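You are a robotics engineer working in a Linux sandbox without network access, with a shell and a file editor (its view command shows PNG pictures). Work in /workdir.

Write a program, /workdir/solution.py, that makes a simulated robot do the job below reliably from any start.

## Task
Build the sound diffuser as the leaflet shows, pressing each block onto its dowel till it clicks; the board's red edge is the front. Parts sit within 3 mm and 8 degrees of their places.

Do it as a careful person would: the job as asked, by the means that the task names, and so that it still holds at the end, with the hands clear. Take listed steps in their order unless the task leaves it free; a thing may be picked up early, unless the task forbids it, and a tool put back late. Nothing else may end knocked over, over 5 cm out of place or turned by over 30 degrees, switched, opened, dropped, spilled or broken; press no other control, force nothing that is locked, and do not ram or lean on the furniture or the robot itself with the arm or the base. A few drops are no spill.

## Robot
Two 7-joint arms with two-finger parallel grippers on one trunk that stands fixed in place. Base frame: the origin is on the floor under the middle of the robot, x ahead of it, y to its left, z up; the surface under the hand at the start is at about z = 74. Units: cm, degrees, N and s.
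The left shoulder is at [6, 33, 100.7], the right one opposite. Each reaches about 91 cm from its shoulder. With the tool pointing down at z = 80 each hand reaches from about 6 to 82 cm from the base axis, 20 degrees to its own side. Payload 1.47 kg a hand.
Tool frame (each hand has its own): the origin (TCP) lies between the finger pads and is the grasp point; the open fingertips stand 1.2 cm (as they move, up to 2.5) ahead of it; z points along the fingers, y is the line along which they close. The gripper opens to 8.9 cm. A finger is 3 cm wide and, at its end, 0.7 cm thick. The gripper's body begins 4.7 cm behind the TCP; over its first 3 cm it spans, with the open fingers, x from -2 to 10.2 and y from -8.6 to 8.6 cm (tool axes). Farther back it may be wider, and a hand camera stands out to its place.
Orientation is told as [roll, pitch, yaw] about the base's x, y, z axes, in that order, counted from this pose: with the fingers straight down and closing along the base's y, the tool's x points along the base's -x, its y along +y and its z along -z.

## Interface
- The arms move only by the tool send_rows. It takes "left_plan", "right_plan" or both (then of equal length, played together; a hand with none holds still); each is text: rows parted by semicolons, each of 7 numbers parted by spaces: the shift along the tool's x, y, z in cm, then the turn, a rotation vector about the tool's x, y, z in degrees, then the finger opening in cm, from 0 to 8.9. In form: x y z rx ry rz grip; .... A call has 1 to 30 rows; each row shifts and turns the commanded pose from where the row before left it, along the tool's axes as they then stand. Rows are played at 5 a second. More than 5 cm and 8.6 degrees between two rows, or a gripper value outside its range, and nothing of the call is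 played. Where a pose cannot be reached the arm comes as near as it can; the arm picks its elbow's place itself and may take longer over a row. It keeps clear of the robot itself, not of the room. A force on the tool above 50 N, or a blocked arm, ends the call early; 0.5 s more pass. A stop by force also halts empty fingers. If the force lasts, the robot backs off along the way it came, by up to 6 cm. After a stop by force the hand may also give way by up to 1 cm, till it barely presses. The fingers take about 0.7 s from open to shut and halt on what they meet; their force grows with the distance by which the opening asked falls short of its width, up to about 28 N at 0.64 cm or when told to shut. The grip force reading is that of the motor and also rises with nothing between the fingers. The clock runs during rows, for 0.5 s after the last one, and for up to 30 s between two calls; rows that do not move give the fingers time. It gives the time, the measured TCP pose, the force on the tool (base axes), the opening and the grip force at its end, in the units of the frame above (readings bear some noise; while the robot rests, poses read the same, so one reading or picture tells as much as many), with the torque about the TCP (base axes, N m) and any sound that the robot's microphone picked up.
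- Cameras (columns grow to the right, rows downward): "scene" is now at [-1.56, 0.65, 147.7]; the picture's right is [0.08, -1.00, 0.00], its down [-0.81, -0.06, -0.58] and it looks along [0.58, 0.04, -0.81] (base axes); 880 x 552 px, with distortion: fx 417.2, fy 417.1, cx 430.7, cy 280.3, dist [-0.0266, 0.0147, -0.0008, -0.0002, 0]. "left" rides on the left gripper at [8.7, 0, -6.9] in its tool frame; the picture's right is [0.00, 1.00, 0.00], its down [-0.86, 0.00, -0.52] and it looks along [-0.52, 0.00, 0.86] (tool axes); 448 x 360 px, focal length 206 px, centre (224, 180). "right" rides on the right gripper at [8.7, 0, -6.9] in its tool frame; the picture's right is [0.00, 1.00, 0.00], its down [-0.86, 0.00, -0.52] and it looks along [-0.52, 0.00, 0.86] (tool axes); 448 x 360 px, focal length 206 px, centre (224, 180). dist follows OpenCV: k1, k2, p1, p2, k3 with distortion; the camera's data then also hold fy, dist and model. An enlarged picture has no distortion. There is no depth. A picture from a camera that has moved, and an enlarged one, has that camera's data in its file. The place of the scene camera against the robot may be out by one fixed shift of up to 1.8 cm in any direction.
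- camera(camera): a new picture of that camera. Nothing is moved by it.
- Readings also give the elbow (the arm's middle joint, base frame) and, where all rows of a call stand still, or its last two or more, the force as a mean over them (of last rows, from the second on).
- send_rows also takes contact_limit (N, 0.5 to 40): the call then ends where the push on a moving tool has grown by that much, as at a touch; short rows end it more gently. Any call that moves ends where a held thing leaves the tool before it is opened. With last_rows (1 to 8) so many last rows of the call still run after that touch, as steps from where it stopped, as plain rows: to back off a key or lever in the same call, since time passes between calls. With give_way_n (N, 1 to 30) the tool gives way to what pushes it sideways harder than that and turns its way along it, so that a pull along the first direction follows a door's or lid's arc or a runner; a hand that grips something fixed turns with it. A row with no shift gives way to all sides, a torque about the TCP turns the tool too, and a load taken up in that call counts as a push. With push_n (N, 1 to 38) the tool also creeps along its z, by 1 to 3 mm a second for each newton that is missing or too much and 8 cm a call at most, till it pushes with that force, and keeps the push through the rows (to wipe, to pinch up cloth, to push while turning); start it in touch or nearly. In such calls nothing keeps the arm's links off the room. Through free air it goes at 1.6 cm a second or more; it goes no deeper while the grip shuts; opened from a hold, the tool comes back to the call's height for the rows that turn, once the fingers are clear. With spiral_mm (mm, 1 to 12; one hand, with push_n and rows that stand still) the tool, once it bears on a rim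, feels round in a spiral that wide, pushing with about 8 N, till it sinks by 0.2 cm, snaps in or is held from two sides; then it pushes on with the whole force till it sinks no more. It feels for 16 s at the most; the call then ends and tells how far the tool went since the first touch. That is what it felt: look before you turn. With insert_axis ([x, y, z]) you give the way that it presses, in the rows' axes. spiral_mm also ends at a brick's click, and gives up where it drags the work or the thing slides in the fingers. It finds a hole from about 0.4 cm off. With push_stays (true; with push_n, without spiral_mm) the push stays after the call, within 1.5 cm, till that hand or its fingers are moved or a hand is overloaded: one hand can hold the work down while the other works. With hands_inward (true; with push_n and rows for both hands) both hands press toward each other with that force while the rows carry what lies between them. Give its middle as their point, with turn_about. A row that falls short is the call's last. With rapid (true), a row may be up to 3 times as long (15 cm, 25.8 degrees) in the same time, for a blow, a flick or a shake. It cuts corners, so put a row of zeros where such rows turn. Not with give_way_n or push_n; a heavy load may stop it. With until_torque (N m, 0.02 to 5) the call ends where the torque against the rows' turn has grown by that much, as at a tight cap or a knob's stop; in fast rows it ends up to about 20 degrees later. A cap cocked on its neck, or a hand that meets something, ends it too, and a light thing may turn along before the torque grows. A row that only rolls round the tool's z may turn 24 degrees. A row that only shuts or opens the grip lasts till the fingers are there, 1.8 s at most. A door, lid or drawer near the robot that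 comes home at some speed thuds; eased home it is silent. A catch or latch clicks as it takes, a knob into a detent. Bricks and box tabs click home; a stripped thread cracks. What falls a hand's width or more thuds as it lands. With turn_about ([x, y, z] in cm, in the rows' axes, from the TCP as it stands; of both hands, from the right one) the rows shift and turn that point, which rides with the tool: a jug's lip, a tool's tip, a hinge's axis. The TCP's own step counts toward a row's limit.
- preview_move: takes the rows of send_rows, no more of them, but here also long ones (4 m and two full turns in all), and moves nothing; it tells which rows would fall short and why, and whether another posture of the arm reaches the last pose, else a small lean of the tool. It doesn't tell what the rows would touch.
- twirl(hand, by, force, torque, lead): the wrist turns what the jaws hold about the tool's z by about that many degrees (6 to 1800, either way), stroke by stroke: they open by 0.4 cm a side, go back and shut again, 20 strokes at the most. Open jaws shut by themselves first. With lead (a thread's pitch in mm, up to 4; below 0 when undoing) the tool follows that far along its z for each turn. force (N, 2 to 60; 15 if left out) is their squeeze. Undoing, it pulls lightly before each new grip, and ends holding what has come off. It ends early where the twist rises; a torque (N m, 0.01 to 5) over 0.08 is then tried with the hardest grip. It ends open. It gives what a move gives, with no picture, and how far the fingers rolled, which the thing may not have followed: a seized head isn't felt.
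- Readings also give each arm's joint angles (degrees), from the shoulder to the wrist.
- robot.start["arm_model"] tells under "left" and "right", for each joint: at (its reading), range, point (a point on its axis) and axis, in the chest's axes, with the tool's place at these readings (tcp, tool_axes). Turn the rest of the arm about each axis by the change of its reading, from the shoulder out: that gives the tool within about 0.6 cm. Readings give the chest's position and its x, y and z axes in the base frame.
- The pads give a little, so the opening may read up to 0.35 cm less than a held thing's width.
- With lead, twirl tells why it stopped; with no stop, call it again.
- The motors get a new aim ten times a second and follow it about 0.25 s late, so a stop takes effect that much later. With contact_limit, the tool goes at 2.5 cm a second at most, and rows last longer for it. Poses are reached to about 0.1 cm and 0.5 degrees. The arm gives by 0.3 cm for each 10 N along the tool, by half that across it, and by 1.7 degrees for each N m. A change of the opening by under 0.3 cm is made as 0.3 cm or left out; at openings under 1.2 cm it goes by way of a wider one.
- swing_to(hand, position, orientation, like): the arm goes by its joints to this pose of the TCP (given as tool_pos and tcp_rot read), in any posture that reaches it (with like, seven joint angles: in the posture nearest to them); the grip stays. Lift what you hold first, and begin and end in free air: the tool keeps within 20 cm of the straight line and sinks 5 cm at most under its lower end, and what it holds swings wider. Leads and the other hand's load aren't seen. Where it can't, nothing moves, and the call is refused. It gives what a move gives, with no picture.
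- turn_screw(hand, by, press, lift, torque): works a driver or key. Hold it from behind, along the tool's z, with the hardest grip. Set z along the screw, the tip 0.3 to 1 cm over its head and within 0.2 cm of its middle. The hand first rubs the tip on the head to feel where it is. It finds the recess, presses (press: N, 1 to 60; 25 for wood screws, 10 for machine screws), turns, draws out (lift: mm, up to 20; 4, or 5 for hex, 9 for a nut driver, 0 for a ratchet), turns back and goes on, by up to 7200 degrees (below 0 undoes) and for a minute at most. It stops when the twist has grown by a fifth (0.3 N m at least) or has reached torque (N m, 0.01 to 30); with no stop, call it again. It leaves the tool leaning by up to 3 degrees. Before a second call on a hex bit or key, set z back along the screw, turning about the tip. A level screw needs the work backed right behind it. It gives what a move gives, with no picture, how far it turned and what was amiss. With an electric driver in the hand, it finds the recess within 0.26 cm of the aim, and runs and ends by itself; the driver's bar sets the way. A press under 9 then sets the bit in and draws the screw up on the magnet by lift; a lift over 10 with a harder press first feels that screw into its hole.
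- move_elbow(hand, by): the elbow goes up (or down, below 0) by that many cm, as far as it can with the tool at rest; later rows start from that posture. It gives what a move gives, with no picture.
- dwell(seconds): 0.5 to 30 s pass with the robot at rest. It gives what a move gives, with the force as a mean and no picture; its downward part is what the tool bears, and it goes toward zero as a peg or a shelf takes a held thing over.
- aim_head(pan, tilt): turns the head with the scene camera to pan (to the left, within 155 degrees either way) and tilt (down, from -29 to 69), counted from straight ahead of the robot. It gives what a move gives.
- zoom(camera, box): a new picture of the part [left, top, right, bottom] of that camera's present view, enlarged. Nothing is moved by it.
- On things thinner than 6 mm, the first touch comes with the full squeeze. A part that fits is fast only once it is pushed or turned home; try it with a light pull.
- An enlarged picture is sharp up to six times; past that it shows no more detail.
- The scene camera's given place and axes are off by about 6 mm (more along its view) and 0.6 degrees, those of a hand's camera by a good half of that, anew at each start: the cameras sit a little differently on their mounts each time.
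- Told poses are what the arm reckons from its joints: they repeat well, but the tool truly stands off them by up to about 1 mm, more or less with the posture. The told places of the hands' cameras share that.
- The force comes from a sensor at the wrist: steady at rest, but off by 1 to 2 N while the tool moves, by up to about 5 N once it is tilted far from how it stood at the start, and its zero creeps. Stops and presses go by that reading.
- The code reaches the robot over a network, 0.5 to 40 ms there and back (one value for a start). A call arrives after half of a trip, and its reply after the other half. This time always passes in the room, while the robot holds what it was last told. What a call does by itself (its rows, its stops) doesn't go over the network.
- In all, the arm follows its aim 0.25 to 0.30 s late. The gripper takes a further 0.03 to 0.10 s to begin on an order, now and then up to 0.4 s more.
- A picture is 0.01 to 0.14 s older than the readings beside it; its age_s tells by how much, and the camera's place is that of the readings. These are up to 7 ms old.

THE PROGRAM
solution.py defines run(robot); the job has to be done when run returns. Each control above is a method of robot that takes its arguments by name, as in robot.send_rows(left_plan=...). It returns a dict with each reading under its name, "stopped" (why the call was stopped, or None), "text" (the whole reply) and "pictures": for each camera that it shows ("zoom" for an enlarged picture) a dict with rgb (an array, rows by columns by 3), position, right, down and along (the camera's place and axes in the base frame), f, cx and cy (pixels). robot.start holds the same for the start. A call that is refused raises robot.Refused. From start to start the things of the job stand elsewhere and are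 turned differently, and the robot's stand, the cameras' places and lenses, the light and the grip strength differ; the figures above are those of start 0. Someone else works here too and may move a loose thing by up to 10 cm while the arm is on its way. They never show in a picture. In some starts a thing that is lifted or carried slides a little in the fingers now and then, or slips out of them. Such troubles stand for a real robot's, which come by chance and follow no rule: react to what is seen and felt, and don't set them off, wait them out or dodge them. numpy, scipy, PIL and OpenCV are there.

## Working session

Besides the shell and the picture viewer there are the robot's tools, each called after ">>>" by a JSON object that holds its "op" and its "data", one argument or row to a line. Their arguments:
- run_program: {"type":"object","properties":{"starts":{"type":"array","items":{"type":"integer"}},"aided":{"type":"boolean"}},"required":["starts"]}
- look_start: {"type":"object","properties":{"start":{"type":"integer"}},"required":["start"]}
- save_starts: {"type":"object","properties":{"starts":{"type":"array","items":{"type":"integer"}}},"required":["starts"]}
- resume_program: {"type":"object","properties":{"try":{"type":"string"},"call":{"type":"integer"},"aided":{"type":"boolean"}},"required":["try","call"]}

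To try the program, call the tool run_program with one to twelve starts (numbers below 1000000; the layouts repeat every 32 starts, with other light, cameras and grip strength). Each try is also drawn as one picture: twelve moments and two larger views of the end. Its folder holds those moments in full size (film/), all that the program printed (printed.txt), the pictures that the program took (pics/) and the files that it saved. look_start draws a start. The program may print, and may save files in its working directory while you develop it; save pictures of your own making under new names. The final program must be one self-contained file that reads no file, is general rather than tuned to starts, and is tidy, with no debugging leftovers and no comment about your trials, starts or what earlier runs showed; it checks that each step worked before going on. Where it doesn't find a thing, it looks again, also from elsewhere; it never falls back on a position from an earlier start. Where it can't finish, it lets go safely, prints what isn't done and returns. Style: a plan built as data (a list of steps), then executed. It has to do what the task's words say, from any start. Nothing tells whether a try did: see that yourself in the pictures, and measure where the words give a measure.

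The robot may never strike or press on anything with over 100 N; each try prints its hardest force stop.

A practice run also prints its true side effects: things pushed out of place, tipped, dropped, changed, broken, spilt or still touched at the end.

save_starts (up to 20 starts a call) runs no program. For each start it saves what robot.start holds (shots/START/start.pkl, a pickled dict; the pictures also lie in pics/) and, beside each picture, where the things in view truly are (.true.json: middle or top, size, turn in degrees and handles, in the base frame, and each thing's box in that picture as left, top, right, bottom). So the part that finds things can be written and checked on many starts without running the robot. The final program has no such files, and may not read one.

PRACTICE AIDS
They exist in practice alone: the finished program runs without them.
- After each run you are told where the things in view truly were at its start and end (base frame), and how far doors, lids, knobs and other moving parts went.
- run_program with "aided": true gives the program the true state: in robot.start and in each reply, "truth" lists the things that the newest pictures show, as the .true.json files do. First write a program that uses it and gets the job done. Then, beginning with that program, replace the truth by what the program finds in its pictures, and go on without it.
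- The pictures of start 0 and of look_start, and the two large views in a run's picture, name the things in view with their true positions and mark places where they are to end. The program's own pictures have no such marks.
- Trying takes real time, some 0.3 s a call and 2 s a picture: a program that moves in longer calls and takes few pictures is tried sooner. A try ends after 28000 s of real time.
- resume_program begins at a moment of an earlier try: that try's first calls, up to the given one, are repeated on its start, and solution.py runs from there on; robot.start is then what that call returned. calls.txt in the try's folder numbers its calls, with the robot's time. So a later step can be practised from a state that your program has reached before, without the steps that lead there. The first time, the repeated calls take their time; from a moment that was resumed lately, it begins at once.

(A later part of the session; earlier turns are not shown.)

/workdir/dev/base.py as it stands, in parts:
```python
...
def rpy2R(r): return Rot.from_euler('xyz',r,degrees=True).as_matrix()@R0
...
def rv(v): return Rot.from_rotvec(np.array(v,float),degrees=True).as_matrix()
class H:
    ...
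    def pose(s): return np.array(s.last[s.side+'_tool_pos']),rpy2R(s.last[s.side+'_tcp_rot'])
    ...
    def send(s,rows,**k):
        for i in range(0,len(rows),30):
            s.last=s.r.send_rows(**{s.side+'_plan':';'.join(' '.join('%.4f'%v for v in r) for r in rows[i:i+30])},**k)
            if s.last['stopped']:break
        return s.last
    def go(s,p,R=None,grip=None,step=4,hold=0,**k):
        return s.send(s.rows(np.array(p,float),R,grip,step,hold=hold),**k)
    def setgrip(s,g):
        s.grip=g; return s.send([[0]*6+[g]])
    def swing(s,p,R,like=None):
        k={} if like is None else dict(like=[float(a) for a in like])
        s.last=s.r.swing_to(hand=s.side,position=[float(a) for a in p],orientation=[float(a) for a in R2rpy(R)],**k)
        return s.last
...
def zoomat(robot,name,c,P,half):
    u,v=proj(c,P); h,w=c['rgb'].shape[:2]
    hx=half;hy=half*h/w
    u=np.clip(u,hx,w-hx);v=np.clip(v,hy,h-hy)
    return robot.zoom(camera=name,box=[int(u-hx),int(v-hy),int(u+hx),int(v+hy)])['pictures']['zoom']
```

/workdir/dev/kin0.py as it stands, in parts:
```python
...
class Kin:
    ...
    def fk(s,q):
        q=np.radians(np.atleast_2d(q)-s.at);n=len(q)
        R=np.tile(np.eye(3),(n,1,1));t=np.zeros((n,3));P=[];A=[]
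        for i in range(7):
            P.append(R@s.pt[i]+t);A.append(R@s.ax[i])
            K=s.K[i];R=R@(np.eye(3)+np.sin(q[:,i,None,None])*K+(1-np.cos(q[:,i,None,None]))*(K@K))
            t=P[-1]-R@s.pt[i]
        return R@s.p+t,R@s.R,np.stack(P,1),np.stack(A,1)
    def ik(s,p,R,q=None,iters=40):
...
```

>>> {"op": "run_program", "data": {
  "starts": [0],
  "aided": true
}}

```text
start 0: the program ran to its end; ended at 97 s after 84 calls; force stops 0; side effects: none; picture: runs/007_start0/film.png
truly, at the start (base frame, cm): diffuser board middle [64.3, 8.2, 75.5], turned 2.0 degrees; cream diffuser block middle [39.1, 7.4, 75.2], turned 126.0 degrees; cream diffuser block middle [69.0, 61.1, 75.2], turned 162.0 degrees; cream diffuser block middle [73.2, 23.8, 75.2], turned -162.0 degrees; cream diffuser block middle [46.3, 15.8, 75.2], turned 94.0 degrees; cream diffuser block middle [57.0, 50.7, 75.2], turned 5.0 degrees; orange diffuser block middle [37.7, -0.2, 76.0], turned 106.0 degrees; orange diffuser block middle [60.0, -9.0, 76.0], turned 151.0 degrees; orange diffuser block middle [53.3, -39.2, 76.0], turned 5.0 degrees; orange diffuser block middle [77.2, -32.4, 76.0], turned 105.0 degrees; teal diffuser block middle [72.5, 33.8, 76.0], turned -89.0 degrees; teal diffuser block middle [60.8, 24.5, 76.0], turned -6.0 degrees; teal diffuser block middle [37.8, 30.4, 76.0], turned 10.0 degrees; teal diffuser block middle [68.0, 45.9, 76.0], turned 176.0 degrees; teal diffuser block middle [48.1, 28.0, 76.0], turned 97.0 degrees; blue diffuser block middle [59.1, -30.7, 76.0], turned -147.0 degrees
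truly, at the end (base frame, cm): diffuser board middle [64.3, 8.2, 75.5], turned 2.0 degrees; cream diffuser block middle [39.1, 7.4, 75.2], turned 126.0 degrees; cream diffuser block middle [69.0, 61.1, 75.2], turned 162.0 degrees; cream diffuser block middle [73.2, 23.8, 75.2], turned -162.0 degrees; cream diffuser block middle [60.5, 10.1, 77.7], turned 92.0 degrees; cream diffuser block middle [57.0, 50.7, 75.2], turned 5.0 degrees; orange diffuser block middle [37.7, -0.2, 76.0], turned 106.0 degrees; orange diffuser block middle [60.0, -9.0, 76.0], turned 151.0 degrees; orange diffuser block middle [53.3, -39.2, 76.0], turned 5.0 degrees; orange diffuser block middle [77.2, -32.4, 76.0], turned 105.0 degrees; teal diffuser block middle [72.5, 33.8, 76.0], turned -89.0 degrees; teal diffuser block middle [60.8, 24.5, 76.0], turned -6.0 degrees; teal diffuser block middle [37.8, 30.4, 76.0], turned 10.0 degrees; teal diffuser block middle [68.0, 45.9, 76.0], turned 176.0 degrees; teal diffuser block middle [48.1, 28.0, 76.0], turned 97.0 degrees; blue diffuser block middle [59.1, -30.7, 76.0], turned -147.0 degrees
9 80.27] [0.5, 0.1, 0.1] [-0.03, 0.04, 0.01] 62.7
[0, -0.12] [ 0.13 -0.1  80.76] [ 0.1  -0.15 80.12] [0.0, -0.2, 0.2] [0.06, 0.01, 0.0] 66.2
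[0, 0.12] [ 0.06  0.08 80.74] [-0.02  0.08 80.03] [-0.1, 0.4, 0.3] [-0.03, 0.06, 0.0] 69.8
[0, 0.25] [ 0.06  0.27 80.74] [ 0.09  0.17 80.1 ] [0.3, -0.3, 0.4] [-0.02, 0.0, 0.01] 74.1
[0, 0.4] [ 0.05  0.43 80.75] [ 0.07  0.41 80.24] [0.2, 0.0, 0.3] [0.01, 0.01, 0.01] 78.2
stopped in row 6 (left hand): the force on the tool changed by as much as was asked; the commanded pose now lies on the row's line, as far along as the tool got
[ 0.05 -0.01 80.34] [0.2, 0.3, 0.1] ['left_mean force: [0.24, 0.3, -0.02]', 'right_mean force: [0.09, -0.06, -0.13]']
[ 0.06 -0.03 80.09] [-0.5, 0.5, 1.2] ['left_mean force: [-0.35, 0.45, 1.08]', 'right_mean force: [0.07, -0.05, -0.16]']
[ 0.06 -0.03 80.08] [-3.4, 1.7, 7.5] ['left_mean force: [-3.32, 1.75, 7.21]', 'right_mean force: [0.1, -0.06, -0.17]']
[ 0.07 -0.04 80.08] [-6.3, 3.1, 12.5] ['left_mean force: [-6.16, 3.0, 12.48]', 'right_mean force: [0.09, -0.09, -0.18]']
[ 0.17 -0.02 79.93] [-5.8, 3.6, 15.3] ['left_mean force: [-6.72, 3.84, 16.02]', 'right_mean force: [0.12, -0.08, -0.19]']
[ 0.29 -0.01 79.7 ] [-4.1, 3.2, 15.7] ['left_mean force: [-5.19, 3.54, 16.59]', 'right_mean force: [0.12, -0.09, -0.2]']
[ 0.39  0.   79.39] [-2.4, 3.0, 15.9] ['left_mean force: [-3.67, 3.47, 16.8]', 'right_mean force: [0.13, -0.1, -0.19]']
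[ 0.5   0.02 79.11] [-2.6, 3.2, 16.6] ['left_mean force: [-3.19, 3.52, 18.13]', 'right_mean force: [0.12, -0.11, -0.2]']
[ 0.46 -0.01 78.64] [-3.1, 3.3, 15.7] ['left_mean force: [-2.97, 3.24, 15.86]', 'right_mean force: [0.14, -0.09, -0.21]']
[ 0.46 -0.01 78.61] [-5.6, 4.6, 20.7] ['left_mean force: [-5.85, 4.49, 20.69]', 'right_mean force: [0.14, -0.09, -0.21]']
[ 0.54  0.01 78.25] [-3.9, 4.0, 19.6] ['left_mean force: [-6.53, 4.93, 22.24]', 'right_mean force: [0.14, -0.09, -0.19]']
[ 0.54  0.   78.25] [-6.4, 5.2, 25.6] ['left_mean force: [-6.57, 5.31, 25.54]', 'right_mean force: [0.15, -0.12, -0.2]']
['stopped', 'text', 'time', 'left_tool_pos', 'left_tcp_rot', 'left_force', 'left_mean force', 'left_ft_torque', 'left_finger_gap', 'left_gripper_force', 'left_joint angles', 'left_elbow', 'right_tool_pos', 'right_tcp_rot', 'right_force', 'right_mean force', 'right_ft_torque', 'right_finger_gap', 'right_gripper_force', 'right_joint angles', 'right_elbow', "left joints allow a turn about the tool's z of", 'chest position', 'chest axes', 'head pan, tilt', 'truth', 'pictures']
```

```bash
cd /workdir; head -32 runs/007_start0/printed.txt | cut -c1-200
```

```text
at t 12.2 [46.28, 15.81, 77.18] [-0.1, 0.0, -175.6] F [0.0, -0.4, 0.1] T [0.06, -0.02, 0.01] gap 6.01 0.1 q [23.7, 14.5, -0.5, 135.7, 0.0, 29.8, 27.5]   []
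[0. 0. 0.] 0 err [-0.06 -0.03 -0.03] [-0.2  -0.01 -0.1 ]
[0. 0. 0.] 0 err [-0.05 -0.03 -0.03] [-0.2  -0.01 -0.1 ]
[ 0.  0. -1.] 0 err [-0.    0.08  0.05] [-0.2  -0.01  0.  ]
[ 0.  0. -1.] 0 err [0.03 0.03 0.01] [-0.2  -0.01  0.  ]
[0. 0. 1.] 0 err [-0.04  0.04 -0.06] [-0.2  -0.01  0.  ]
[ 0.  0. -1.] 0 err [0.03 0.03 0.01] [-0.2  -0.11 -0.  ]
[0.   0.05 0.  ] 0 err [ 0.01 -0.02  0.01] [-0.2  -0.01  0.  ]
[0.   0.05 0.  ] 0 err [ 0.01  0.04 -0.01] [-0.2  -0.01  0.  ]
[0.   0.05 0.  ] 0 err [ 0.01 -0.02  0.  ] [-0.2  -0.01  0.  ]
[ 0.   -0.05  0.  ] 0 err [ 0.01  0.03 -0.01] [-0.2  -0.01  0.  ]
[ 0.   -0.05  0.  ] 0 err [ 0.02 -0.03 -0.01] [-0.2  -0.01 -0.1 ]
[ 0.   -0.05  0.  ] 0 err [0.02 0.03 0.  ] [-0.2  -0.01  0.  ]
[0.05 0.   0.  ] 0 err [-0.02  0.03  0.  ] [-0.2  -0.01  0.  ]
[0.05 0.   0.  ] 0 err [ 0.01  0.03 -0.04] [-0.2  -0.01  0.  ]
[0.05 0.   0.  ] 0 err [-0.03  0.02 -0.01] [-0.2  -0.01  0.  ]
[-0.05  0.    0.  ] 0 err [ 0.02  0.02 -0.02] [-0.2  -0.01  0.  ]
[-0.05  0.    0.  ] 0 err [-0.02  0.01  0.01] [-0.2  -0.11 -0.  ]
[0. 1. 0.] 0 err [-0.01 -0.03 -0.02] [-0.2  -0.01  0.  ]
[ 0. -1.  0.] 0 err [ 0.04  0.03 -0.05] [-0.2  -0.01  0.  ]
[0. 0. 0.] 0.2 err [ 0.02  0.   -0.03] [-0.2  -0.01 -0.2 ]
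[0. 0. 0.] 0.2 err [ 0.02 -0.01 -0.04] [-0.2  -0.01  0.1 ]
[0. 0. 0.] 0.2 err [ 0.01 -0.01 -0.04] [-0.2  -0.01 -0.1 ]
[0. 0. 0.] 0.2 err [ 0.02 -0.01 -0.04] [-0.2  -0.01  0.2 ]
[0. 0. 0.] -0.2 err [ 0.02  0.   -0.05] [-0.2  -0.01 -0.2 ]
[0. 0. 0.] -0.2 err [ 0.02  0.   -0.05] [-0.2  -0.01  0.1 ]
[0. 0. 0.] -0.2 err [ 0.02 -0.01 -0.05] [-0.2  -0.01  0.3 ]
[0. 0. 0.] -0.2 err [ 0.02  0.   -0.06] [-0.2  -0.01  0.  ]
[-0.4, 0] [-0.41  0.02 80.62] [-0.34 -0.01 80.21] [0.7, -0.4, 0.2] [0.06, -0.02, 0.01] 41.8
[-0.2, 0] [-0.14 -0.01 80.75] [-0.12 -0.01 80.02] [0.0, 0.1, 0.0] [0.03, -0.03, 0.01] 45.4
[0, 0] [-0.01 -0.04 80.76] [-0.04  0.   79.97] [-0.1, -0.2, 0.0] [0.04, -0.03, 0.01] 49.3
[0.2, 0] [ 0.32 -0.03 80.75] [ 0.32 -0.04 80.27] [0.1, 0.1, 0.5] [-0.01, 0.01, 0.01] 52.5
```

```bash
cd /workdir
cat > dev/e5.py <<'E'
def run(robot):
    np.set_printoptions(precision=2,suppress=True,linewidth=150)
    L=H(robot,'left');Rr=H(robot,'right');K={}
    def sw(h,p,R):
        q,e=K[h.side].ik(np.array(p,float),R); assert e[0]<.5,(p,e)
        h.swing(p,R,q[0])
    def park(h):
        sg=1 if h.side=='left' else -1
        sw(h,[32,51*sg,111.],rpy2R([0,0,180+35*sg]))
    for h in (L,Rr):
        K[h.side]=Kin(robot.start,h.side);park(h)
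    a=np.radians(2);u=np.array([np.cos(a),np.sin(a),0]);v=np.array([-u[1],u[0],0])
    def rep(tag):
        print(tag,L.last['time'],L.pose()[0]-T,L.last['left_tcp_rot'],L.last['left_force'],L.last['left_ft_torque'],L.last['stopped'] or '',[l for l in L.last['text'].split('\n') if l.split(':')[0] not in robot.start and 'joints allow' not in l and 'mean f' not in l])
    for k,(x,y,yaw,i,j) in enumerate(((46.3,15.8,4,-2,1.5),(39.1,7.4,-54,-2,-.5),(57,50.7,5,0,1.5),(69,61.1,-18,-1,.5),(73.2,23.8,18,-1,-1.5))):
        R=rpy2R([0,0,180+yaw]);p=np.array([x,y,76.5+2.4-1.6])
        sw(L,p+[0,0,12],R);L.setgrip(6);L.go(p,R,step=2.5)
        L.setgrip(0);L.go(p+[0,0,10],R)
        T=np.array([64.3,8.2,79.1])+4.1*i*u+4.1*j*v
        R=rpy2R([0,0,182]);sw(L,T+[0,0,8],R)
        L.go(T+[0,0,3],R);L.go(T+[0,0,1.6],R);rep('--%d'%k)
        still=[[0]*7]*3
        if k==0: L.send(still,push_n=35,spiral_mm=2);rep('spiral')
        if k==1: L.send(still,push_n=35);rep('push')
        if k==2: L.send(still,push_n=35,give_way_n=1.5);rep('give')
        if k==3:
            L.send([[0,0,.15,0,0,0,0]]*12,contact_limit=3);rep('touch')
            for n in range(9):
                F=np.array(L.last['left_force']);d=np.array([.2*.92,-.2*.39,-.35])+.03*F*[1,1,0]
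                L.send([list(R.T@d)+[0,0,0,0]]+still[:2]);rep(str(d))
                if L.last['stopped'] or L.last['left_force'][2]>38:break
        if k==4:
            L.send(still,push_n=8);rep('8N');L.setgrip(5);L.go(T+[0,0,5],R);robot.camera(camera='left');L.setgrip(0);L.go(T+[0,0,3.2],R);L.send(still,push_n=38);rep('tips')
        L.setgrip(5);rep('open');L.go(L.pose()[0]+[0,0,10])
    park(L);c=robot.camera(camera='scene')['pictures']['scene'];zoomat(robot,'scene',c,[64,8,76],75)
E
cat dev/base.py dev/kin0.py dev/e5.py > solution.py
```

```text
(no output)
```

>>> {"op": "run_program", "data": {
  "starts": [0],
  "aided": true
}}

```text
start 0: the program ran to its end; ended at 107 s after 75 calls; force stops 0; side effects: none; picture: runs/008_start0/film.png
truly, at the start (base frame, cm): diffuser board middle [64.3, 8.2, 75.5], turned 2.0 degrees; cream diffuser block middle [39.1, 7.4, 75.2], turned 126.0 degrees; cream diffuser block middle [69.0, 61.1, 75.2], turned 162.0 degrees; cream diffuser block middle [73.2, 23.8, 75.2], turned -162.0 degrees; cream diffuser block middle [46.3, 15.8, 75.2], turned 94.0 degrees; cream diffuser block middle [57.0, 50.7, 75.2], turned 5.0 degrees; orange diffuser block middle [37.7, -0.2, 76.0], turned 106.0 degrees; orange diffuser block middle [60.0, -9.0, 76.0], turned 151.0 degrees; orange diffuser block middle [53.3, -39.2, 76.0], turned 5.0 degrees; orange diffuser block middle [77.2, -32.4, 76.0], turned 105.0 degrees; teal diffuser block middle [72.5, 33.8, 76.0], turned -89.0 degrees; teal diffuser block middle [60.8, 24.5, 76.0], turned -6.0 degrees; teal diffuser block middle [37.8, 30.4, 76.0], turned 10.0 degrees; teal diffuser block middle [68.0, 45.9, 76.0], turned 176.0 degrees; teal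 diffuser block middle [48.1, 28.0, 76.0], turned 97.0 degrees; blue diffuser block middle [59.1, -30.7, 76.0], turned -147.0 degrees
truly, at the end (base frame, cm): diffuser board middle [64.9, 8.0, 75.5], turned 2.0 degrees; cream diffuser block middle [56.7, 5.6, 77.0], turned -178.0 degrees; cream diffuser block middle [60.7, 9.9, 77.0], turned -177.0 degrees; cream diffuser block middle [61.0, 1.6, 77.0], turned -176.0 degrees; cream diffuser block middle [56.4, 13.9, 77.0], turned 92.0 degrees; cream diffuser block middle [64.7, 14.3, 77.0], turned 4.0 degrees; orange diffuser block middle [37.7, -0.2, 76.0], turned 106.0 degrees; orange diffuser block middle [60.0, -9.0, 76.0], turned 151.0 degrees; orange diffuser block middle [53.3, -39.2, 76.0], turned 5.0 degrees; orange diffuser block middle [77.2, -32.4, 76.0], turned 105.0 degrees; teal diffuser block middle [72.5, 33.8, 76.0], turned -89.0 degrees; teal diffuser block middle [60.8, 24.5, 76.0], turned -6.0 degrees; teal diffuser block middle [37.8, 30.4, 76.0], turned 10.0 degrees; teal diffuser block middle [68.0, 45.9, 76.0], turned 176.0 degrees; teal diffuser block middle [48.1, 28.0, 76.0], turned 97.0 degrees; blue diffuser block middle [59.1, -30.7, 76.0], turned -147.0 degrees
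02 -0.27] [-0.3, 0.6, -178.4] [0.3, -0.2, -0.1] [0.03, 0.03, 0.02]  []
--1 37.1 [ 0.06 -0.1   1.61] [0.0, -0.1, -178.1] [0.1, -0.1, -0.3] [0.01, 0.0, 0.02]  []
push 38.3 [ 0.05 -0.07  0.01] [0.0, -0.1, -178.1] [-1.3, 0.4, 4.2] [0.12, -0.09, -0.03]  []
open 39.7 [ 0.04 -0.07  0.  ] [0.0, -0.2, -178.1] [0.1, -0.1, 0.1] [0.03, 0.01, 0.02]  []
--2 53.0 [ 0.05 -0.11  1.72] [-0.1, 0.1, -178.1] [0.1, -0.1, -0.1] [0.02, 0.01, 0.01]  []
give 54.2 [ 0.19 -0.02  0.88] [-0.1, 0.3, -178.0] [-4.8, 2.3, 15.4] [0.18, 0.24, 0.02]  []
open 55.7 [ 0.19 -0.01  0.84] [-0.1, 0.3, -178.0] [0.0, -0.3, 0.2] [0.05, 0.0, 0.02]  []
--3 68.6 [-0.04  0.02  1.6 ] [0.1, 0.4, -177.5] [0.2, 0.1, 0.2] [-0.01, 0.03, 0.01]  []
touch 70.7 [ 0.02 -0.03  0.87] [0.0, 0.4, -177.6] [0.2, 0.1, 0.2] [-0.02, 0.02, 0.01] stopped in row 8 (left hand): the force on the tool changed by as much as was asked; the commanded pose now lies on the row's line, as far along as the tool got ["stopped in row 8 (left hand): the force on the tool changed by as much as was asked; the commanded pose now lies on the row's line, as far along as the tool got"]
[ 0.19 -0.08 -0.35] 71.9 [ 0.09 -0.08  0.54] [0.0, 0.3, -177.6] [-0.8, 1.2, -0.2] [0.07, 0.08, 0.01]  []
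[ 0.16 -0.04 -0.35] 73.1 [ 0.29 -0.16  0.3 ] [0.1, 0.3, -177.6] [-1.6, 0.0, 1.1] [0.0, 0.06, 0.01]  []
[ 0.14 -0.08 -0.35] 74.3 [ 0.36 -0.15 -0.03] [-0.1, 0.2, -177.5] [-3.1, 1.3, 3.1] [0.09, 0.14, 0.02]  []
[ 0.09 -0.04 -0.35] 75.5 [ 0.57 -0.26 -0.05] [0.0, 0.4, -177.6] [-4.7, 1.2, 7.2] [0.16, -0.11, 0.03]  []
[ 0.04 -0.04 -0.35] 76.7 [ 0.6  -0.27 -0.06] [0.0, 0.5, -177.5] [-6.9, 2.7, 12.4] [-0.03, 0.19, 0.02]  []
[-0.02  0.   -0.35] 77.8 [ 0.61 -0.27 -0.07] [0.1, 0.6, -177.5] [-8.5, 3.8, 18.2] [0.13, 0.25, 0.0]  []
[-0.07  0.04 -0.35] 79.0 [ 0.72 -0.26 -0.3 ] [0.1, 0.8, -177.5] [-7.6, 4.0, 19.1] [0.08, 0.16, 0.01]  []
[-0.04  0.04 -0.35] 80.2 [ 0.78 -0.25 -0.51] [0.2, 1.1, -177.5] [-5.7, 2.9, 19.6] [0.11, 0.14, 0.0]  []
[ 0.01  0.01 -0.35] 81.4 [ 0.86 -0.27 -0.85] [0.2, 1.0, -177.5] [-5.5, 2.9, 19.9] [0.14, 0.07, 0.03]  []
open 82.8 [ 0.87 -0.23 -0.87] [0.1, 1.0, -177.5] [0.7, 0.1, -0.5] [0.02, -0.02, 0.01]  []
--4 95.5 [ 0.12 -0.08  2.42] [0.0, 0.0, -178.2] [-1.1, 0.9, 11.4] [0.18, 0.29, 0.02]  []
8N 96.7 [ 0.12 -0.06  2.41] [0.1, 0.2, -178.3] [0.5, -0.3, 8.3] [0.09, 0.16, 0.01]  []
tips 102.2 [-0.03 -0.03  1.68] [0.1, 0.1, -178.3] [-1.2, 0.7, 4.3] [0.0, 0.05, 0.02]  []
open 103.8 [-0.05  0.01  1.66] [0.1, 0.0, -178.3] [0.0, 0.1, 0.1] [-0.02, -0.01, 0.01]  []
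```

```bash
cd /workdir; head -16 runs/008_start0/printed.txt | cut -c1-400; cp $(ls runs/008_start0/pics/*zoom.png | tail -1) v/a.png
```

```text
--0 18.1 [ 0.09 -0.01  1.58] [-0.4, 0.1, -178.4] [0.1, -0.2, -0.9] [0.03, -0.01, 0.01]  []
spiral 24.3 [ 0.1  -0.02 -0.26] [-0.3, 0.5, -178.4] [-0.7, 0.6, 0.3] [0.04, 0.07, 0.03] stopped in row 3 (left hand): it sank and bears again, or is held from two sides; the commanded pose is now the measured one ['the left tool went since the first touch: [0.11, -0.03, -1.28]', 'stopped in row 3 (left hand): it sank and bears again, or is held from two sides; the commanded pose is now the measure
open 25.3 [ 0.1  -0.02 -0.27] [-0.3, 0.6, -178.4] [0.3, -0.2, -0.1] [0.03, 0.03, 0.02]  []
--1 37.1 [ 0.06 -0.1   1.61] [0.0, -0.1, -178.1] [0.1, -0.1, -0.3] [0.01, 0.0, 0.02]  []
push 38.3 [ 0.05 -0.07  0.01] [0.0, -0.1, -178.1] [-1.3, 0.4, 4.2] [0.12, -0.09, -0.03]  []
open 39.7 [ 0.04 -0.07  0.  ] [0.0, -0.2, -178.1] [0.1, -0.1, 0.1] [0.03, 0.01, 0.02]  []
--2 53.0 [ 0.05 -0.11  1.72] [-0.1, 0.1, -178.1] [0.1, -0.1, -0.1] [0.02, 0.01, 0.01]  []
give 54.2 [ 0.19 -0.02  0.88] [-0.1, 0.3, -178.0] [-4.8, 2.3, 15.4] [0.18, 0.24, 0.02]  []
open 55.7 [ 0.19 -0.01  0.84] [-0.1, 0.3, -178.0] [0.0, -0.3, 0.2] [0.05, 0.0, 0.02]  []
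--3 68.6 [-0.04  0.02  1.6 ] [0.1, 0.4, -177.5] [0.2, 0.1, 0.2] [-0.01, 0.03, 0.01]  []
touch 70.7 [ 0.02 -0.03  0.87] [0.0, 0.4, -177.6] [0.2, 0.1, 0.2] [-0.02, 0.02, 0.01] stopped in row 8 (left hand): the force on the tool changed by as much as was asked; the commanded pose now lies on the row's line, as far along as the tool got ["stopped in row 8 (left hand): the force on the tool changed by as much as was asked; the commanded pose now lies on the row's line, as far along as the
[ 0.19 -0.08 -0.35] 71.9 [ 0.09 -0.08  0.54] [0.0, 0.3, -177.6] [-0.8, 1.2, -0.2] [0.07, 0.08, 0.01]  []
[ 0.16 -0.04 -0.35] 73.1 [ 0.29 -0.16  0.3 ] [0.1, 0.3, -177.6] [-1.6, 0.0, 1.1] [0.0, 0.06, 0.01]  []
[ 0.14 -0.08 -0.35] 74.3 [ 0.36 -0.15 -0.03] [-0.1, 0.2, -177.5] [-3.1, 1.3, 3.1] [0.09, 0.14, 0.02]  []
[ 0.09 -0.04 -0.35] 75.5 [ 0.57 -0.26 -0.05] [0.0, 0.4, -177.6] [-4.7, 1.2, 7.2] [0.16, -0.11, 0.03]  []
[ 0.04 -0.04 -0.35] 76.7 [ 0.6  -0.27 -0.06] [0.0, 0.5, -177.5] [-6.9, 2.7, 12.4] [-0.03, 0.19, 0.02]  []
```

View /workdir/v/a.png

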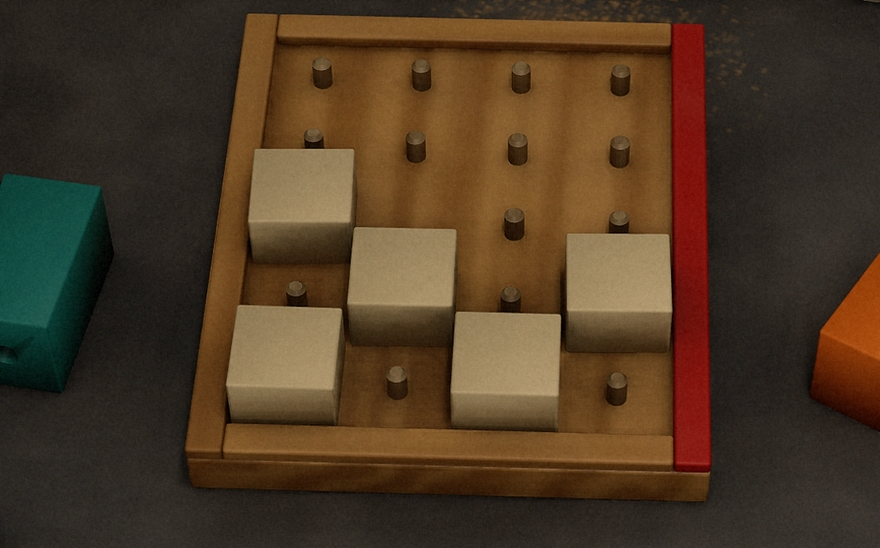

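```bash
cd /workdir; grep -i -c "click\|sound" runs/00[678]_start0/printed.txt; sed -n 2p runs/008_start0/printed.txt | cut -c300-; tail -22 runs/008_start0/calls.txt | head -8
```

```text
runs/006_start0/printed.txt:0
runs/007_start0/printed.txt:0
runs/008_start0/printed.txt:0
left hand): it sank and bears again, or is held from two sides; the commanded pose is now the measured one']
54 82.8 s send_rows
55 84.0 s send_rows
56 85.5 s swing_to
57 86.5 s send_rows
58 88.8 s send_rows
59 91.2 s send_rows
60 92.5 s send_rows
61 93.8 s swing_to
```

```bash
cd /workdir; tail -3 runs/008_start0/calls.txt; cat > dev/e6.py <<'E'
def run(robot):
    np.set_printoptions(precision=2,suppress=True,linewidth=150)
    print([k for k in robot.start if 'left' not in k and 'right' not in k])
    L=H(robot,'left');L.last=robot.dwell(seconds=.5);keys=set(L.last)
    def rep(tag):
        print(tag,L.last['time'],L.pose()[0]-T,L.last['left_tcp_rot'],L.last['left_force'],L.last['left_ft_torque'],[l for l in L.last['text'].split('\n') if l.split(':')[0] not in keys and 'joints allow' not in l and 'mean f' not in l])
    R=rpy2R([0,0,182]);still=[[0]*7]
    T=np.array([60.7,9.9,80.8])
    L.swing(T+[0,0,8],R);L.setgrip(0);L.go(T+[0,0,.3],R);rep('a')
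    for n in range(9):
        L.send([list(R.T@np.array([.0,0,-.4]))+[0,0,0,0]]+still*2);rep(n)
        if L.last['stopped'] or L.last['left_force'][2]>42:break
    L.go(T+[0,0,3],R)
    T=np.array([56.7,5.6,80.8]);L.go(T+[0,0,3],R);L.go(T+[0,0,.3],R)
    L.send(still*10,push_n=38,push_stays=True);rep('push');L.last=robot.dwell(seconds=1);rep('dwell')
    L.go(T+[0,0,3],R)
    T=np.array([56.4,13.9,80.8]);L.go(T+[0,0,3],R);L.go(T+[0,0,.3],R)
    L.send([[0,0,.3,0,0,0,0]]*14,contact_limit=40);rep('limit')
    L.go(T+[0,0,3],R)
E
cat dev/base.py dev/kin0.py dev/e6.py > solution.py
```

```text
73 107.1 s swing_to
74 107.1 s camera
75 107.1 s zoom
```

>>> {"op": "resume_program", "data": {
  "try": "008_start0",
  "call": 73,
  "aided": true
}}

```text
start 0: the program ran to its end; ended at 135 s after 22 calls; force stops 0; side effects: none; picture: runs/009_start0/film.png
truly, at the start (base frame, cm): diffuser board middle [64.3, 8.2, 75.5], turned 2.0 degrees; cream diffuser block middle [39.1, 7.4, 75.2], turned 126.0 degrees; cream diffuser block middle [69.0, 61.1, 75.2], turned 162.0 degrees; cream diffuser block middle [73.2, 23.8, 75.2], turned -162.0 degrees; cream diffuser block middle [46.3, 15.8, 75.2], turned 94.0 degrees; cream diffuser block middle [57.0, 50.7, 75.2], turned 5.0 degrees; orange diffuser block middle [37.7, -0.2, 76.0], turned 106.0 degrees; orange diffuser block middle [60.0, -9.0, 76.0], turned 151.0 degrees; orange diffuser block middle [53.3, -39.2, 76.0], turned 5.0 degrees; orange diffuser block middle [77.2, -32.4, 76.0], turned 105.0 degrees; teal diffuser block middle [72.5, 33.8, 76.0], turned -89.0 degrees; teal diffuser block middle [60.8, 24.5, 76.0], turned -6.0 degrees; teal diffuser block middle [37.8,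 30.4, 76.0], turned 10.0 degrees; teal diffuser block middle [68.0, 45.9, 76.0], turned 176.0 degrees; teal diffuser block middle [48.1, 28.0, 76.0], turned 97.0 degrees; blue diffuser block middle [59.1, -30.7, 76.0], turned -147.0 degrees
truly, at the end (base frame, cm): diffuser board middle [65.0, 7.9, 75.5], turned 2.0 degrees; cream diffuser block middle [56.8, 5.5, 77.0], turned -178.0 degrees; cream diffuser block middle [60.7, 9.9, 77.0], turned -177.0 degrees; cream diffuser block middle [61.1, 1.6, 77.0], turned -176.0 degrees; cream diffuser block middle [56.5, 13.8, 77.0], turned 92.0 degrees; cream diffuser block middle [64.7, 14.2, 77.0], turned 4.0 degrees; orange diffuser block middle [37.7, -0.2, 76.0], turned 106.0 degrees; orange diffuser block middle [60.0, -9.0, 76.0], turned 151.0 degrees; orange diffuser block middle [53.3, -39.2, 76.0], turned 5.0 degrees; orange diffuser block middle [77.2, -32.4, 76.0], turned 105.0 degrees; teal diffuser block middle [72.5, 33.8, 76.0], turned -89.0 degrees; teal diffuser block middle [60.8, 24.5, 76.0], turned -6.0 degrees; teal diffuser block middle [37.8, 30.4, 76.0], turned 10.0 degrees; teal diffuser block middle [68.0, 45.9, 76.0], turned 176.0 degrees; teal diffuser block middle [48.1, 28.0, 76.0], turned 97.0 degrees; blue diffuser block middle [59.1, -30.7, 76.0], turned -147.0 degrees
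['stopped', 'text', 'time', 'chest position', 'chest axes', 'head pan, tilt', 'truth', 'pictures', 'arm_model']
a 112.2 [-0.02  0.05  0.25] [0.0, 0.0, -178.0] [0.1, 0.2, 0.6] [-0.03, 0.0, 0.01] []
0 113.4 [ 0.05  0.07 -0.04] [0.0, 0.0, -178.0] [0.3, 0.0, 1.0] [0.0, 0.0, 0.0] []
1 114.5 [ 0.04  0.06 -0.04] [0.1, 0.0, -178.0] [-2.9, 1.2, 8.8] [0.07, 0.11, 0.0] []
2 115.7 [ 0.07  0.05 -0.04] [0.1, 0.0, -178.0] [-7.0, 2.9, 15.5] [0.11, 0.19, 0.01] []
3 116.9 [ 0.16 -0.01 -0.05] [0.1, 0.1, -178.0] [-7.1, 3.6, 20.5] [0.13, 0.32, -0.02] []
4 118.1 [ 0.19 -0.03 -0.05] [0.2, 0.2, -178.0] [-9.3, 4.3, 26.4] [0.12, 0.41, -0.02] []
5 119.3 [ 0.3  -0.06 -0.06] [0.3, 0.2, -178.1] [-11.2, 5.2, 31.9] [0.14, 0.53, -0.03] []
6 120.5 [ 0.36 -0.09 -0.06] [0.3, 0.3, -178.0] [-12.1, 5.5, 37.3] [0.19, 0.64, -0.03] []
7 121.7 [ 0.38 -0.1  -0.06] [0.4, 0.3, -178.1] [-15.6, 7.0, 43.8] [0.23, 0.71, -0.05] []
push 127.0 [ 0.4  -0.29 -0.07] [0.4, 0.3, -178.3] [-13.0, 7.7, 39.7] [0.19, 0.62, -0.04] ['left_still pressing with: 38']
dwell 128.5 [ 0.42 -0.3  -0.07] [0.5, 0.3, -178.3] [-10.4, 6.0, 37.0] [0.13, 0.6, -0.02] ['left_still pressing with: 38']
limit 133.8 [ 0.46 -0.09 -0.03] [0.3, 0.1, -178.1] [-0.5, 0.7, 1.8] [-0.03, -0.01, 0.01] ["stopped in row 10 (left hand): the force on the tool changed by as much as was asked; the commanded pose now lies on the row's line, as far along as the tool got"]
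```

```bash
cd /workdir
cat > dev/e5.py <<'E'
def run(robot):
    np.set_printoptions(precision=2,suppress=True,linewidth=150)
    L=H(robot,'left');Rr=H(robot,'right');K={}
    def sw(h,p,R):
        q,e=K[h.side].ik(np.array(p,float),R); assert e[0]<.5,(p,e)
        h.swing(p,R,q[0])
    def park(h):
        sg=1 if h.side=='left' else -1
        sw(h,[32,51*sg,111.],rpy2R([0,0,180+35*sg]))
    for h in (L,Rr):
        K[h.side]=Kin(robot.start,h.side);park(h)
    a=np.radians(2);u=np.array([np.cos(a),np.sin(a),0]);v=np.array([-u[1],u[0],0])
    def rep(tag):
        print(tag,L.pose()[0]-T,L.last['left_force'],[l[:60] for l in L.last['text'].split('\n') if l.split(':')[0] not in robot.start and 'joints allow' not in l and 'mean f' not in l] or '')
    for k,(x,y,yaw,i,j) in enumerate(((46.3,15.8,4,-1,1.5),(39.1,7.4,-54,-2,-1.5),(57,50.7,5,0,-1.5))):
        R=rpy2R([0,0,180+yaw]);p=np.array([x,y,76.5+2.4-1.6])
        sw(L,p+[0,0,12],R);L.setgrip(6);L.go(p,R,step=2.5)
        L.setgrip(0);L.go(p+[0,0,10],R)
        T=np.array([64.3,8.2,79.1])+4.1*i*u+4.1*j*v
        R=rpy2R([0,0,182]);sw(L,T+[0,0,8],R)
        L.go(T+[0,0,3],R);L.go(T+[0,0,1.5],R);rep('--%d'%k)
        still=[[0]*7]*3
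        if k==1: L.send(still,push_n=35,spiral_mm=2);rep('spiral')
        if k==2: L.send(still*3,push_n=30);rep('push')
        if k==0:
            for n in range(14):
                d=np.array([0,0,-.25])
                L.send([list(R.T@d)+[0,0,0,0]]+still[:2]);rep(n)
                if L.last['stopped'] or L.last['left_force'][2]>30:break
            L.send([[0,0,-.2,0,0,0,0]]*6);rep('back')
        L.send([[0,0,-.15,0,0,0,0]]*6,contact_limit=3);rep('pull')
        L.setgrip(5);rep('open');L.go(L.pose()[0]+[0,0,10])
    park(L)
E
cat dev/base.py dev/kin0.py dev/e5.py > solution.py
```

```text
(no output)
```

>>> {"op": "run_program", "data": {
  "starts": [0],
  "aided": true
}}

```text
start 0: the program ran to its end; ended at 83 s after 53 calls; force stops 0; side effects: none; picture: runs/010_start0/film.png
truly, at the start (base frame, cm): diffuser board middle [64.3, 8.2, 75.5], turned 2.0 degrees; cream diffuser block middle [39.1, 7.4, 75.2], turned 126.0 degrees; cream diffuser block middle [69.0, 61.1, 75.2], turned 162.0 degrees; cream diffuser block middle [73.2, 23.8, 75.2], turned -162.0 degrees; cream diffuser block middle [46.3, 15.8, 75.2], turned 94.0 degrees; cream diffuser block middle [57.0, 50.7, 75.2], turned 5.0 degrees; orange diffuser block middle [37.7, -0.2, 76.0], turned 106.0 degrees; orange diffuser block middle [60.0, -9.0, 76.0], turned 151.0 degrees; orange diffuser block middle [53.3, -39.2, 76.0], turned 5.0 degrees; orange diffuser block middle [77.2, -32.4, 76.0], turned 105.0 degrees; teal diffuser block middle [72.5, 33.8, 76.0], turned -89.0 degrees; teal diffuser block middle [60.8, 24.5, 76.0], turned -6.0 degrees; teal diffuser block middle [37.8, 30.4, 76.0], turned 10.0 degrees; teal diffuser block middle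 [68.0, 45.9, 76.0], turned 176.0 degrees; teal diffuser block middle [48.1, 28.0, 76.0], turned 97.0 degrees; blue diffuser block middle [59.1, -30.7, 76.0], turned -147.0 degrees
truly, at the end (base frame, cm): diffuser board middle [63.9, 8.3, 75.5], turned 2.0 degrees; cream diffuser block middle [55.7, 1.8, 77.1], turned -178.0 degrees; cream diffuser block middle [69.0, 61.1, 75.2], turned 162.0 degrees; cream diffuser block middle [73.2, 23.8, 75.2], turned -162.0 degrees; cream diffuser block middle [59.5, 14.4, 77.2], turned 88.0 degrees; cream diffuser block middle [65.1, 2.1, 77.8], turned 2.0 degrees; orange diffuser block middle [37.7, -0.2, 76.0], turned 106.0 degrees; orange diffuser block middle [60.0, -9.0, 76.0], turned 151.0 degrees; orange diffuser block middle [53.3, -39.2, 76.0], turned 5.0 degrees; orange diffuser block middle [77.2, -32.4, 76.0], turned 105.0 degrees; teal diffuser block middle [72.5, 33.8, 76.0], turned -89.0 degrees; teal diffuser block middle [60.8, 24.5, 76.0], turned -6.0 degrees; teal diffuser block middle [37.8, 30.4, 76.0], turned 10.0 degrees; teal diffuser block middle [68.0, 45.9, 76.0], turned 176.0 degrees; teal diffuser block middle [48.1, 28.0, 76.0], turned 97.0 degrees; blue diffuser block middle [59.1, -30.7, 76.0], turned -147.0 degrees
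--0 [-0.02  0.02  1.52] [0.6, -0.1, -0.1] 
0 [-0.04 -0.02  1.24] [0.2, 0.0, -0.1] 
1 [-0.04 -0.01  1.05] [0.1, 0.0, 0.2] 
2 [0.04 0.05 0.98] [-2.0, 1.0, 4.9] 
3 [0.03 0.05 0.98] [-2.7, 1.3, 8.2] 
4 [0.04 0.04 0.98] [-4.4, 1.9, 11.5] 
5 [0.05 0.04 0.97] [-7.0, 2.7, 16.4] 
6 [0.13 0.02 0.86] [-6.4, 2.7, 17.4] 
7 [0.25 0.06 0.61] [-3.5, 2.6, 16.2] 
8 [0.37 0.04 0.35] [-2.2, 2.7, 15.7] 
9 [ 0.32  0.08 -0.2 ] [-0.8, 1.5, 10.9] 
10 [ 0.32  0.07 -0.2 ] [-3.9, 2.5, 15.3] 
11 [ 0.34  0.04 -0.27] [-4.3, 3.1, 19.4] 
12 [ 0.33  0.03 -0.27] [-6.4, 3.8, 23.5] 
13 [ 0.34  0.02 -0.28] [-7.9, 4.2, 26.7] 
back [ 0.34  0.03 -0.28] [4.0, 0.0, 5.6] 
pull [-0.04  0.05 -0.2 ] [-1.6, 1.2, 0.6] ['stopped in row 6 (left hand): the force on the tool changed ']
open [-0.01  0.05 -0.31] [0.1, -0.2, 0.0] 
--1 [-0.06  0.04  1.51] [-0.2, -0.3, -0.2] 
spiral [-0.61  0.09 -0.32] [-0.6, 0.6, 2.1] ['the left tool went since the first touch: [-0.59, 0.09, -1.5', 'heard: snap', 'stopped in row 3 (left hand): it sank and bears again, or is']
pull [-0.57  0.07 -0.34] [0.9, -0.3, -1.1] ['stopped in row 4 (left hand): the force on the tool changed ']
open [-0.57  0.07 -0.33] [0.3, 0.1, 0.3] 
--2 [0.02 0.03 1.51] [0.3, -0.3, 0.4] 
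push [ 0.44 -0.01 -0.28] [-7.5, 5.7, 25.2] 
pull [ 0.45  0.01 -0.27] [0.0, 0.1, 0.2] ['stopped in row 2 (left hand): the force on the tool changed ']
open [ 0.44 -0.   -0.28] [0.1, 0.1, 0.2]
```

```bash
cd /workdir
cat > dev/e7.py <<'E'
def run(robot):
    L=H(robot,'left');Rr=H(robot,'right');K={};out=[]
    def sw(h,p,R):
        q,e=K[h.side].ik(np.array(p,float),R); assert e[0]<.5,(p,e)
        h.swing(p,R,q[0])
    def park(h):
        sg=1 if h.side=='left' else -1
        sw(h,[32,51*sg,111.],rpy2R([0,0,180+35*sg]))
    for h in (L,Rr):
        K[h.side]=Kin(robot.start,h.side);park(h)
    rng=np.random.default_rng(0)
    for h,xy,tilt,yaw in ((L,(44,43),0,0),(L,(58,38),0,70),(L,(58,38),30,0),(Rr,(61,-19),0,0),(Rr,(61,-19),25,40),(Rr,(66,-24),35,0)):
        R=rpy2R([0,tilt,180+yaw]);z=74+2.5*np.cos(np.radians(tilt))+1.4*np.sin(np.radians(tilt))
        P=np.array([*xy,z]);sw(h,P+[0,0,15],R);h.setgrip(0);sw(h,P+[0,0,8],R)
        cp,cR=P+[0,0,8],R;rec=[]
        def to(p,Rn):
            nonlocal cp,cR
            n=int(np.linalg.norm(p-cp)/3)+1;w=Rot.from_matrix(cR.T@Rn).as_rotvec(degrees=True)
            h.send([list(cR.T@(p-cp)/n)+list(w/n)+[0]]*n+[[0]*7]*2);cp,cR=p,Rn
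            s=h.side;rec.append((cp,cR,*h.pose(),h.last[s+'_mean force'],h.last[s+'_ft_torque'],h.last[s+'_joint angles'],h.last['stopped']))
        to(P+[0,0,1.5],R);to(P+[0,0,.6],R)
        rad=P[:2]-K[h.side].pt[0,:2];rad/=np.linalg.norm(rad)
        for i in range(9):
            dz=rng.uniform(.5,1.8) if i else .5
            to(P+np.array([*(-.35*dz*rad+rng.normal(0,.2,2)*dz),-dz]),rv(rng.normal(0,.6,3))@R)
        to(P+[0,0,1],R)
        out.append((h.side,rec));h.go(P+[0,0,15])
        if xy==(58,38) and tilt: park(h)
    pickle.dump(out,open('comp.pkl','wb'))
E
cat dev/base.py dev/kin0.py dev/e7.py > solution.py
cat > dev/t3.py <<'E'
from base import *
import glob
from scipy.optimize import nnls
exec(open('dev/kin0.py').read())
np.set_printoptions(precision=3,suppress=True,linewidth=150)
S=pickle.load(open('shots/0/start.pkl','rb'))
A=[];b=[]
for side,rec in pickle.load(open(sorted(glob.glob('runs/*/comp.pkl'))[-1],'rb')):
    k=Kin(S,side)
    w0=np.mean([np.r_[r[4],np.array(r[5])*100] for r in (rec[0],rec[1],rec[-1])],0)
    for cp,cR,p,R,F,T,q,st in rec[2:-1]:
        w=np.r_[F,np.array(T)*100]-w0
        _,_,P,Ax=k.fk(q);J=np.vstack([np.cross(Ax[0],p-P[0]).T,Ax[0].T])
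        d=np.r_[p-cp,Rot.from_matrix(R@cR.T).as_rotvec()]
        z=R[:,2];Z=np.outer(z,z)
        cols=[J[:,i]*(J[:,i]@w)*1e-5 for i in range(7)]+[np.r_[Z@w[:3],0,0,0],np.r_[(np.eye(3)-Z)@w[:3],0,0,0],np.r_[0,0,0,w[3:]]*np.radians(1)/100]
        s=np.array([1,1,1,15,15,15])
        A.append(np.array(cols).T*s[:,None]);b.append(d*s)
    print(side,w,d[:3],np.degrees(d[3:]),st)
A=np.array(A);b=np.array(b)
x,_=nnls(A.reshape(-1,10),b.ravel());print(x,(A@x-b).std(0),b.std(0))
print((A@x-b).reshape(6,9,6).mean(1))
E
```

```text
(no output)
```

>>> {"op": "run_program", "data": {
  "starts": [0],
  "aided": true
}}

```text
start 0: the program ran to its end; ended at 131 s after 99 calls; force stops 0; side effects: none; picture: runs/011_start0/film.png
truly, at the start (base frame, cm): diffuser board middle [64.3, 8.2, 75.5], turned 2.0 degrees; cream diffuser block middle [39.1, 7.4, 75.2], turned 126.0 degrees; cream diffuser block middle [69.0, 61.1, 75.2], turned 162.0 degrees; cream diffuser block middle [73.2, 23.8, 75.2], turned -162.0 degrees; cream diffuser block middle [46.3, 15.8, 75.2], turned 94.0 degrees; cream diffuser block middle [57.0, 50.7, 75.2], turned 5.0 degrees; orange diffuser block middle [37.7, -0.2, 76.0], turned 106.0 degrees; orange diffuser block middle [60.0, -9.0, 76.0], turned 151.0 degrees; orange diffuser block middle [53.3, -39.2, 76.0], turned 5.0 degrees; orange diffuser block middle [77.2, -32.4, 76.0], turned 105.0 degrees; teal diffuser block middle [72.5, 33.8, 76.0], turned -89.0 degrees; teal diffuser block middle [60.8, 24.5, 76.0], turned -6.0 degrees; teal diffuser block middle [37.8, 30.4, 76.0], turned 10.0 degrees; teal diffuser block middle [68.0, 45.9, 76.0], turned 176.0 degrees; teal diffuser block middle [48.1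, 28.0, 76.0], turned 97.0 degrees; blue diffuser block middle [59.1, -30.7, 76.0], turned -147.0 degrees
truly, at the end (base frame, cm): diffuser board middle [64.3, 8.2, 75.5], turned 2.0 degrees; cream diffuser block middle [39.1, 7.4, 75.2], turned 126.0 degrees; cream diffuser block middle [69.0, 61.1, 75.2], turned 162.0 degrees; cream diffuser block middle [73.2, 23.8, 75.2], turned -162.0 degrees; cream diffuser block middle [46.3, 15.8, 75.2], turned 94.0 degrees; cream diffuser block middle [57.0, 50.7, 75.2], turned 5.0 degrees; orange diffuser block middle [37.7, -0.2, 76.0], turned 106.0 degrees; orange diffuser block middle [60.0, -9.0, 76.0], turned 151.0 degrees; orange diffuser block middle [53.3, -39.2, 76.0], turned 5.0 degrees; orange diffuser block middle [77.2, -32.4, 76.0], turned 105.0 degrees; teal diffuser block middle [72.5, 33.8, 76.0], turned -89.0 degrees; teal diffuser block middle [60.8, 24.5, 76.0], turned -6.0 degrees; teal diffuser block middle [37.8, 30.4, 76.0], turned 10.0 degrees; teal diffuser block middle [68.0, 45.9, 76.0], turned 176.0 degrees; teal diffuser block middle [48.1, 28.0, 76.0], turned 97.0 degrees; blue diffuser block middle [59.1, -30.7, 76.0], turned -147.0 degrees
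```

```bash
cd /workdir; python3 dev/t3.py
```

```text
left [-15.483  -7.15   33.693 -12.333  50.333  11.   ] [-0.129 -0.248  1.24 ] [-0.216  0.625  0.202] None
left [-9.763 -0.807 26.347 24.    11.     5.   ] [0.262 0.022 1.492] [ 0.314 -0.83   0.272] None
left [-5.197  4.21  27.567  5.333 16.333  0.   ] [0.476 0.531 1.752] [ 0.751 -1.148  0.47 ] None
right [ 0.883  0.083 13.713 -3.667 18.667 -5.   ] [0.44  0.181 0.974] [ 0.092 -0.769  0.114] None
right [-0.613  1.08  14.787  1.667  7.333 -4.333] [0.326 0.152 0.994] [ 0.339 -0.7   -0.276] None
right [  3.157  -4.327  21.327 -12.333 -17.      1.667] [ 0.8   -0.35   1.661] [-0.035 -1.717 -0.169] None
[0.925 0.818 1.306 1.068 1.648 2.105 0.406 0.03  0.018 1.562] [0.042 0.039 0.046 0.036 0.029 0.041] [0.212 0.253 0.437 0.089 0.131 0.056]
[[ 0.008 -0.008  0.041  0.008  0.002 -0.046]
 [-0.015  0.033 -0.023  0.029  0.016  0.011]
 [-0.013 -0.006 -0.011  0.006  0.009 -0.015]
 [ 0.033 -0.027 -0.005 -0.011  0.009 -0.019]
 [ 0.031  0.019  0.037 -0.015  0.01   0.025]
 [ 0.007 -0.008  0.006  0.009 -0.002  0.018]]
```

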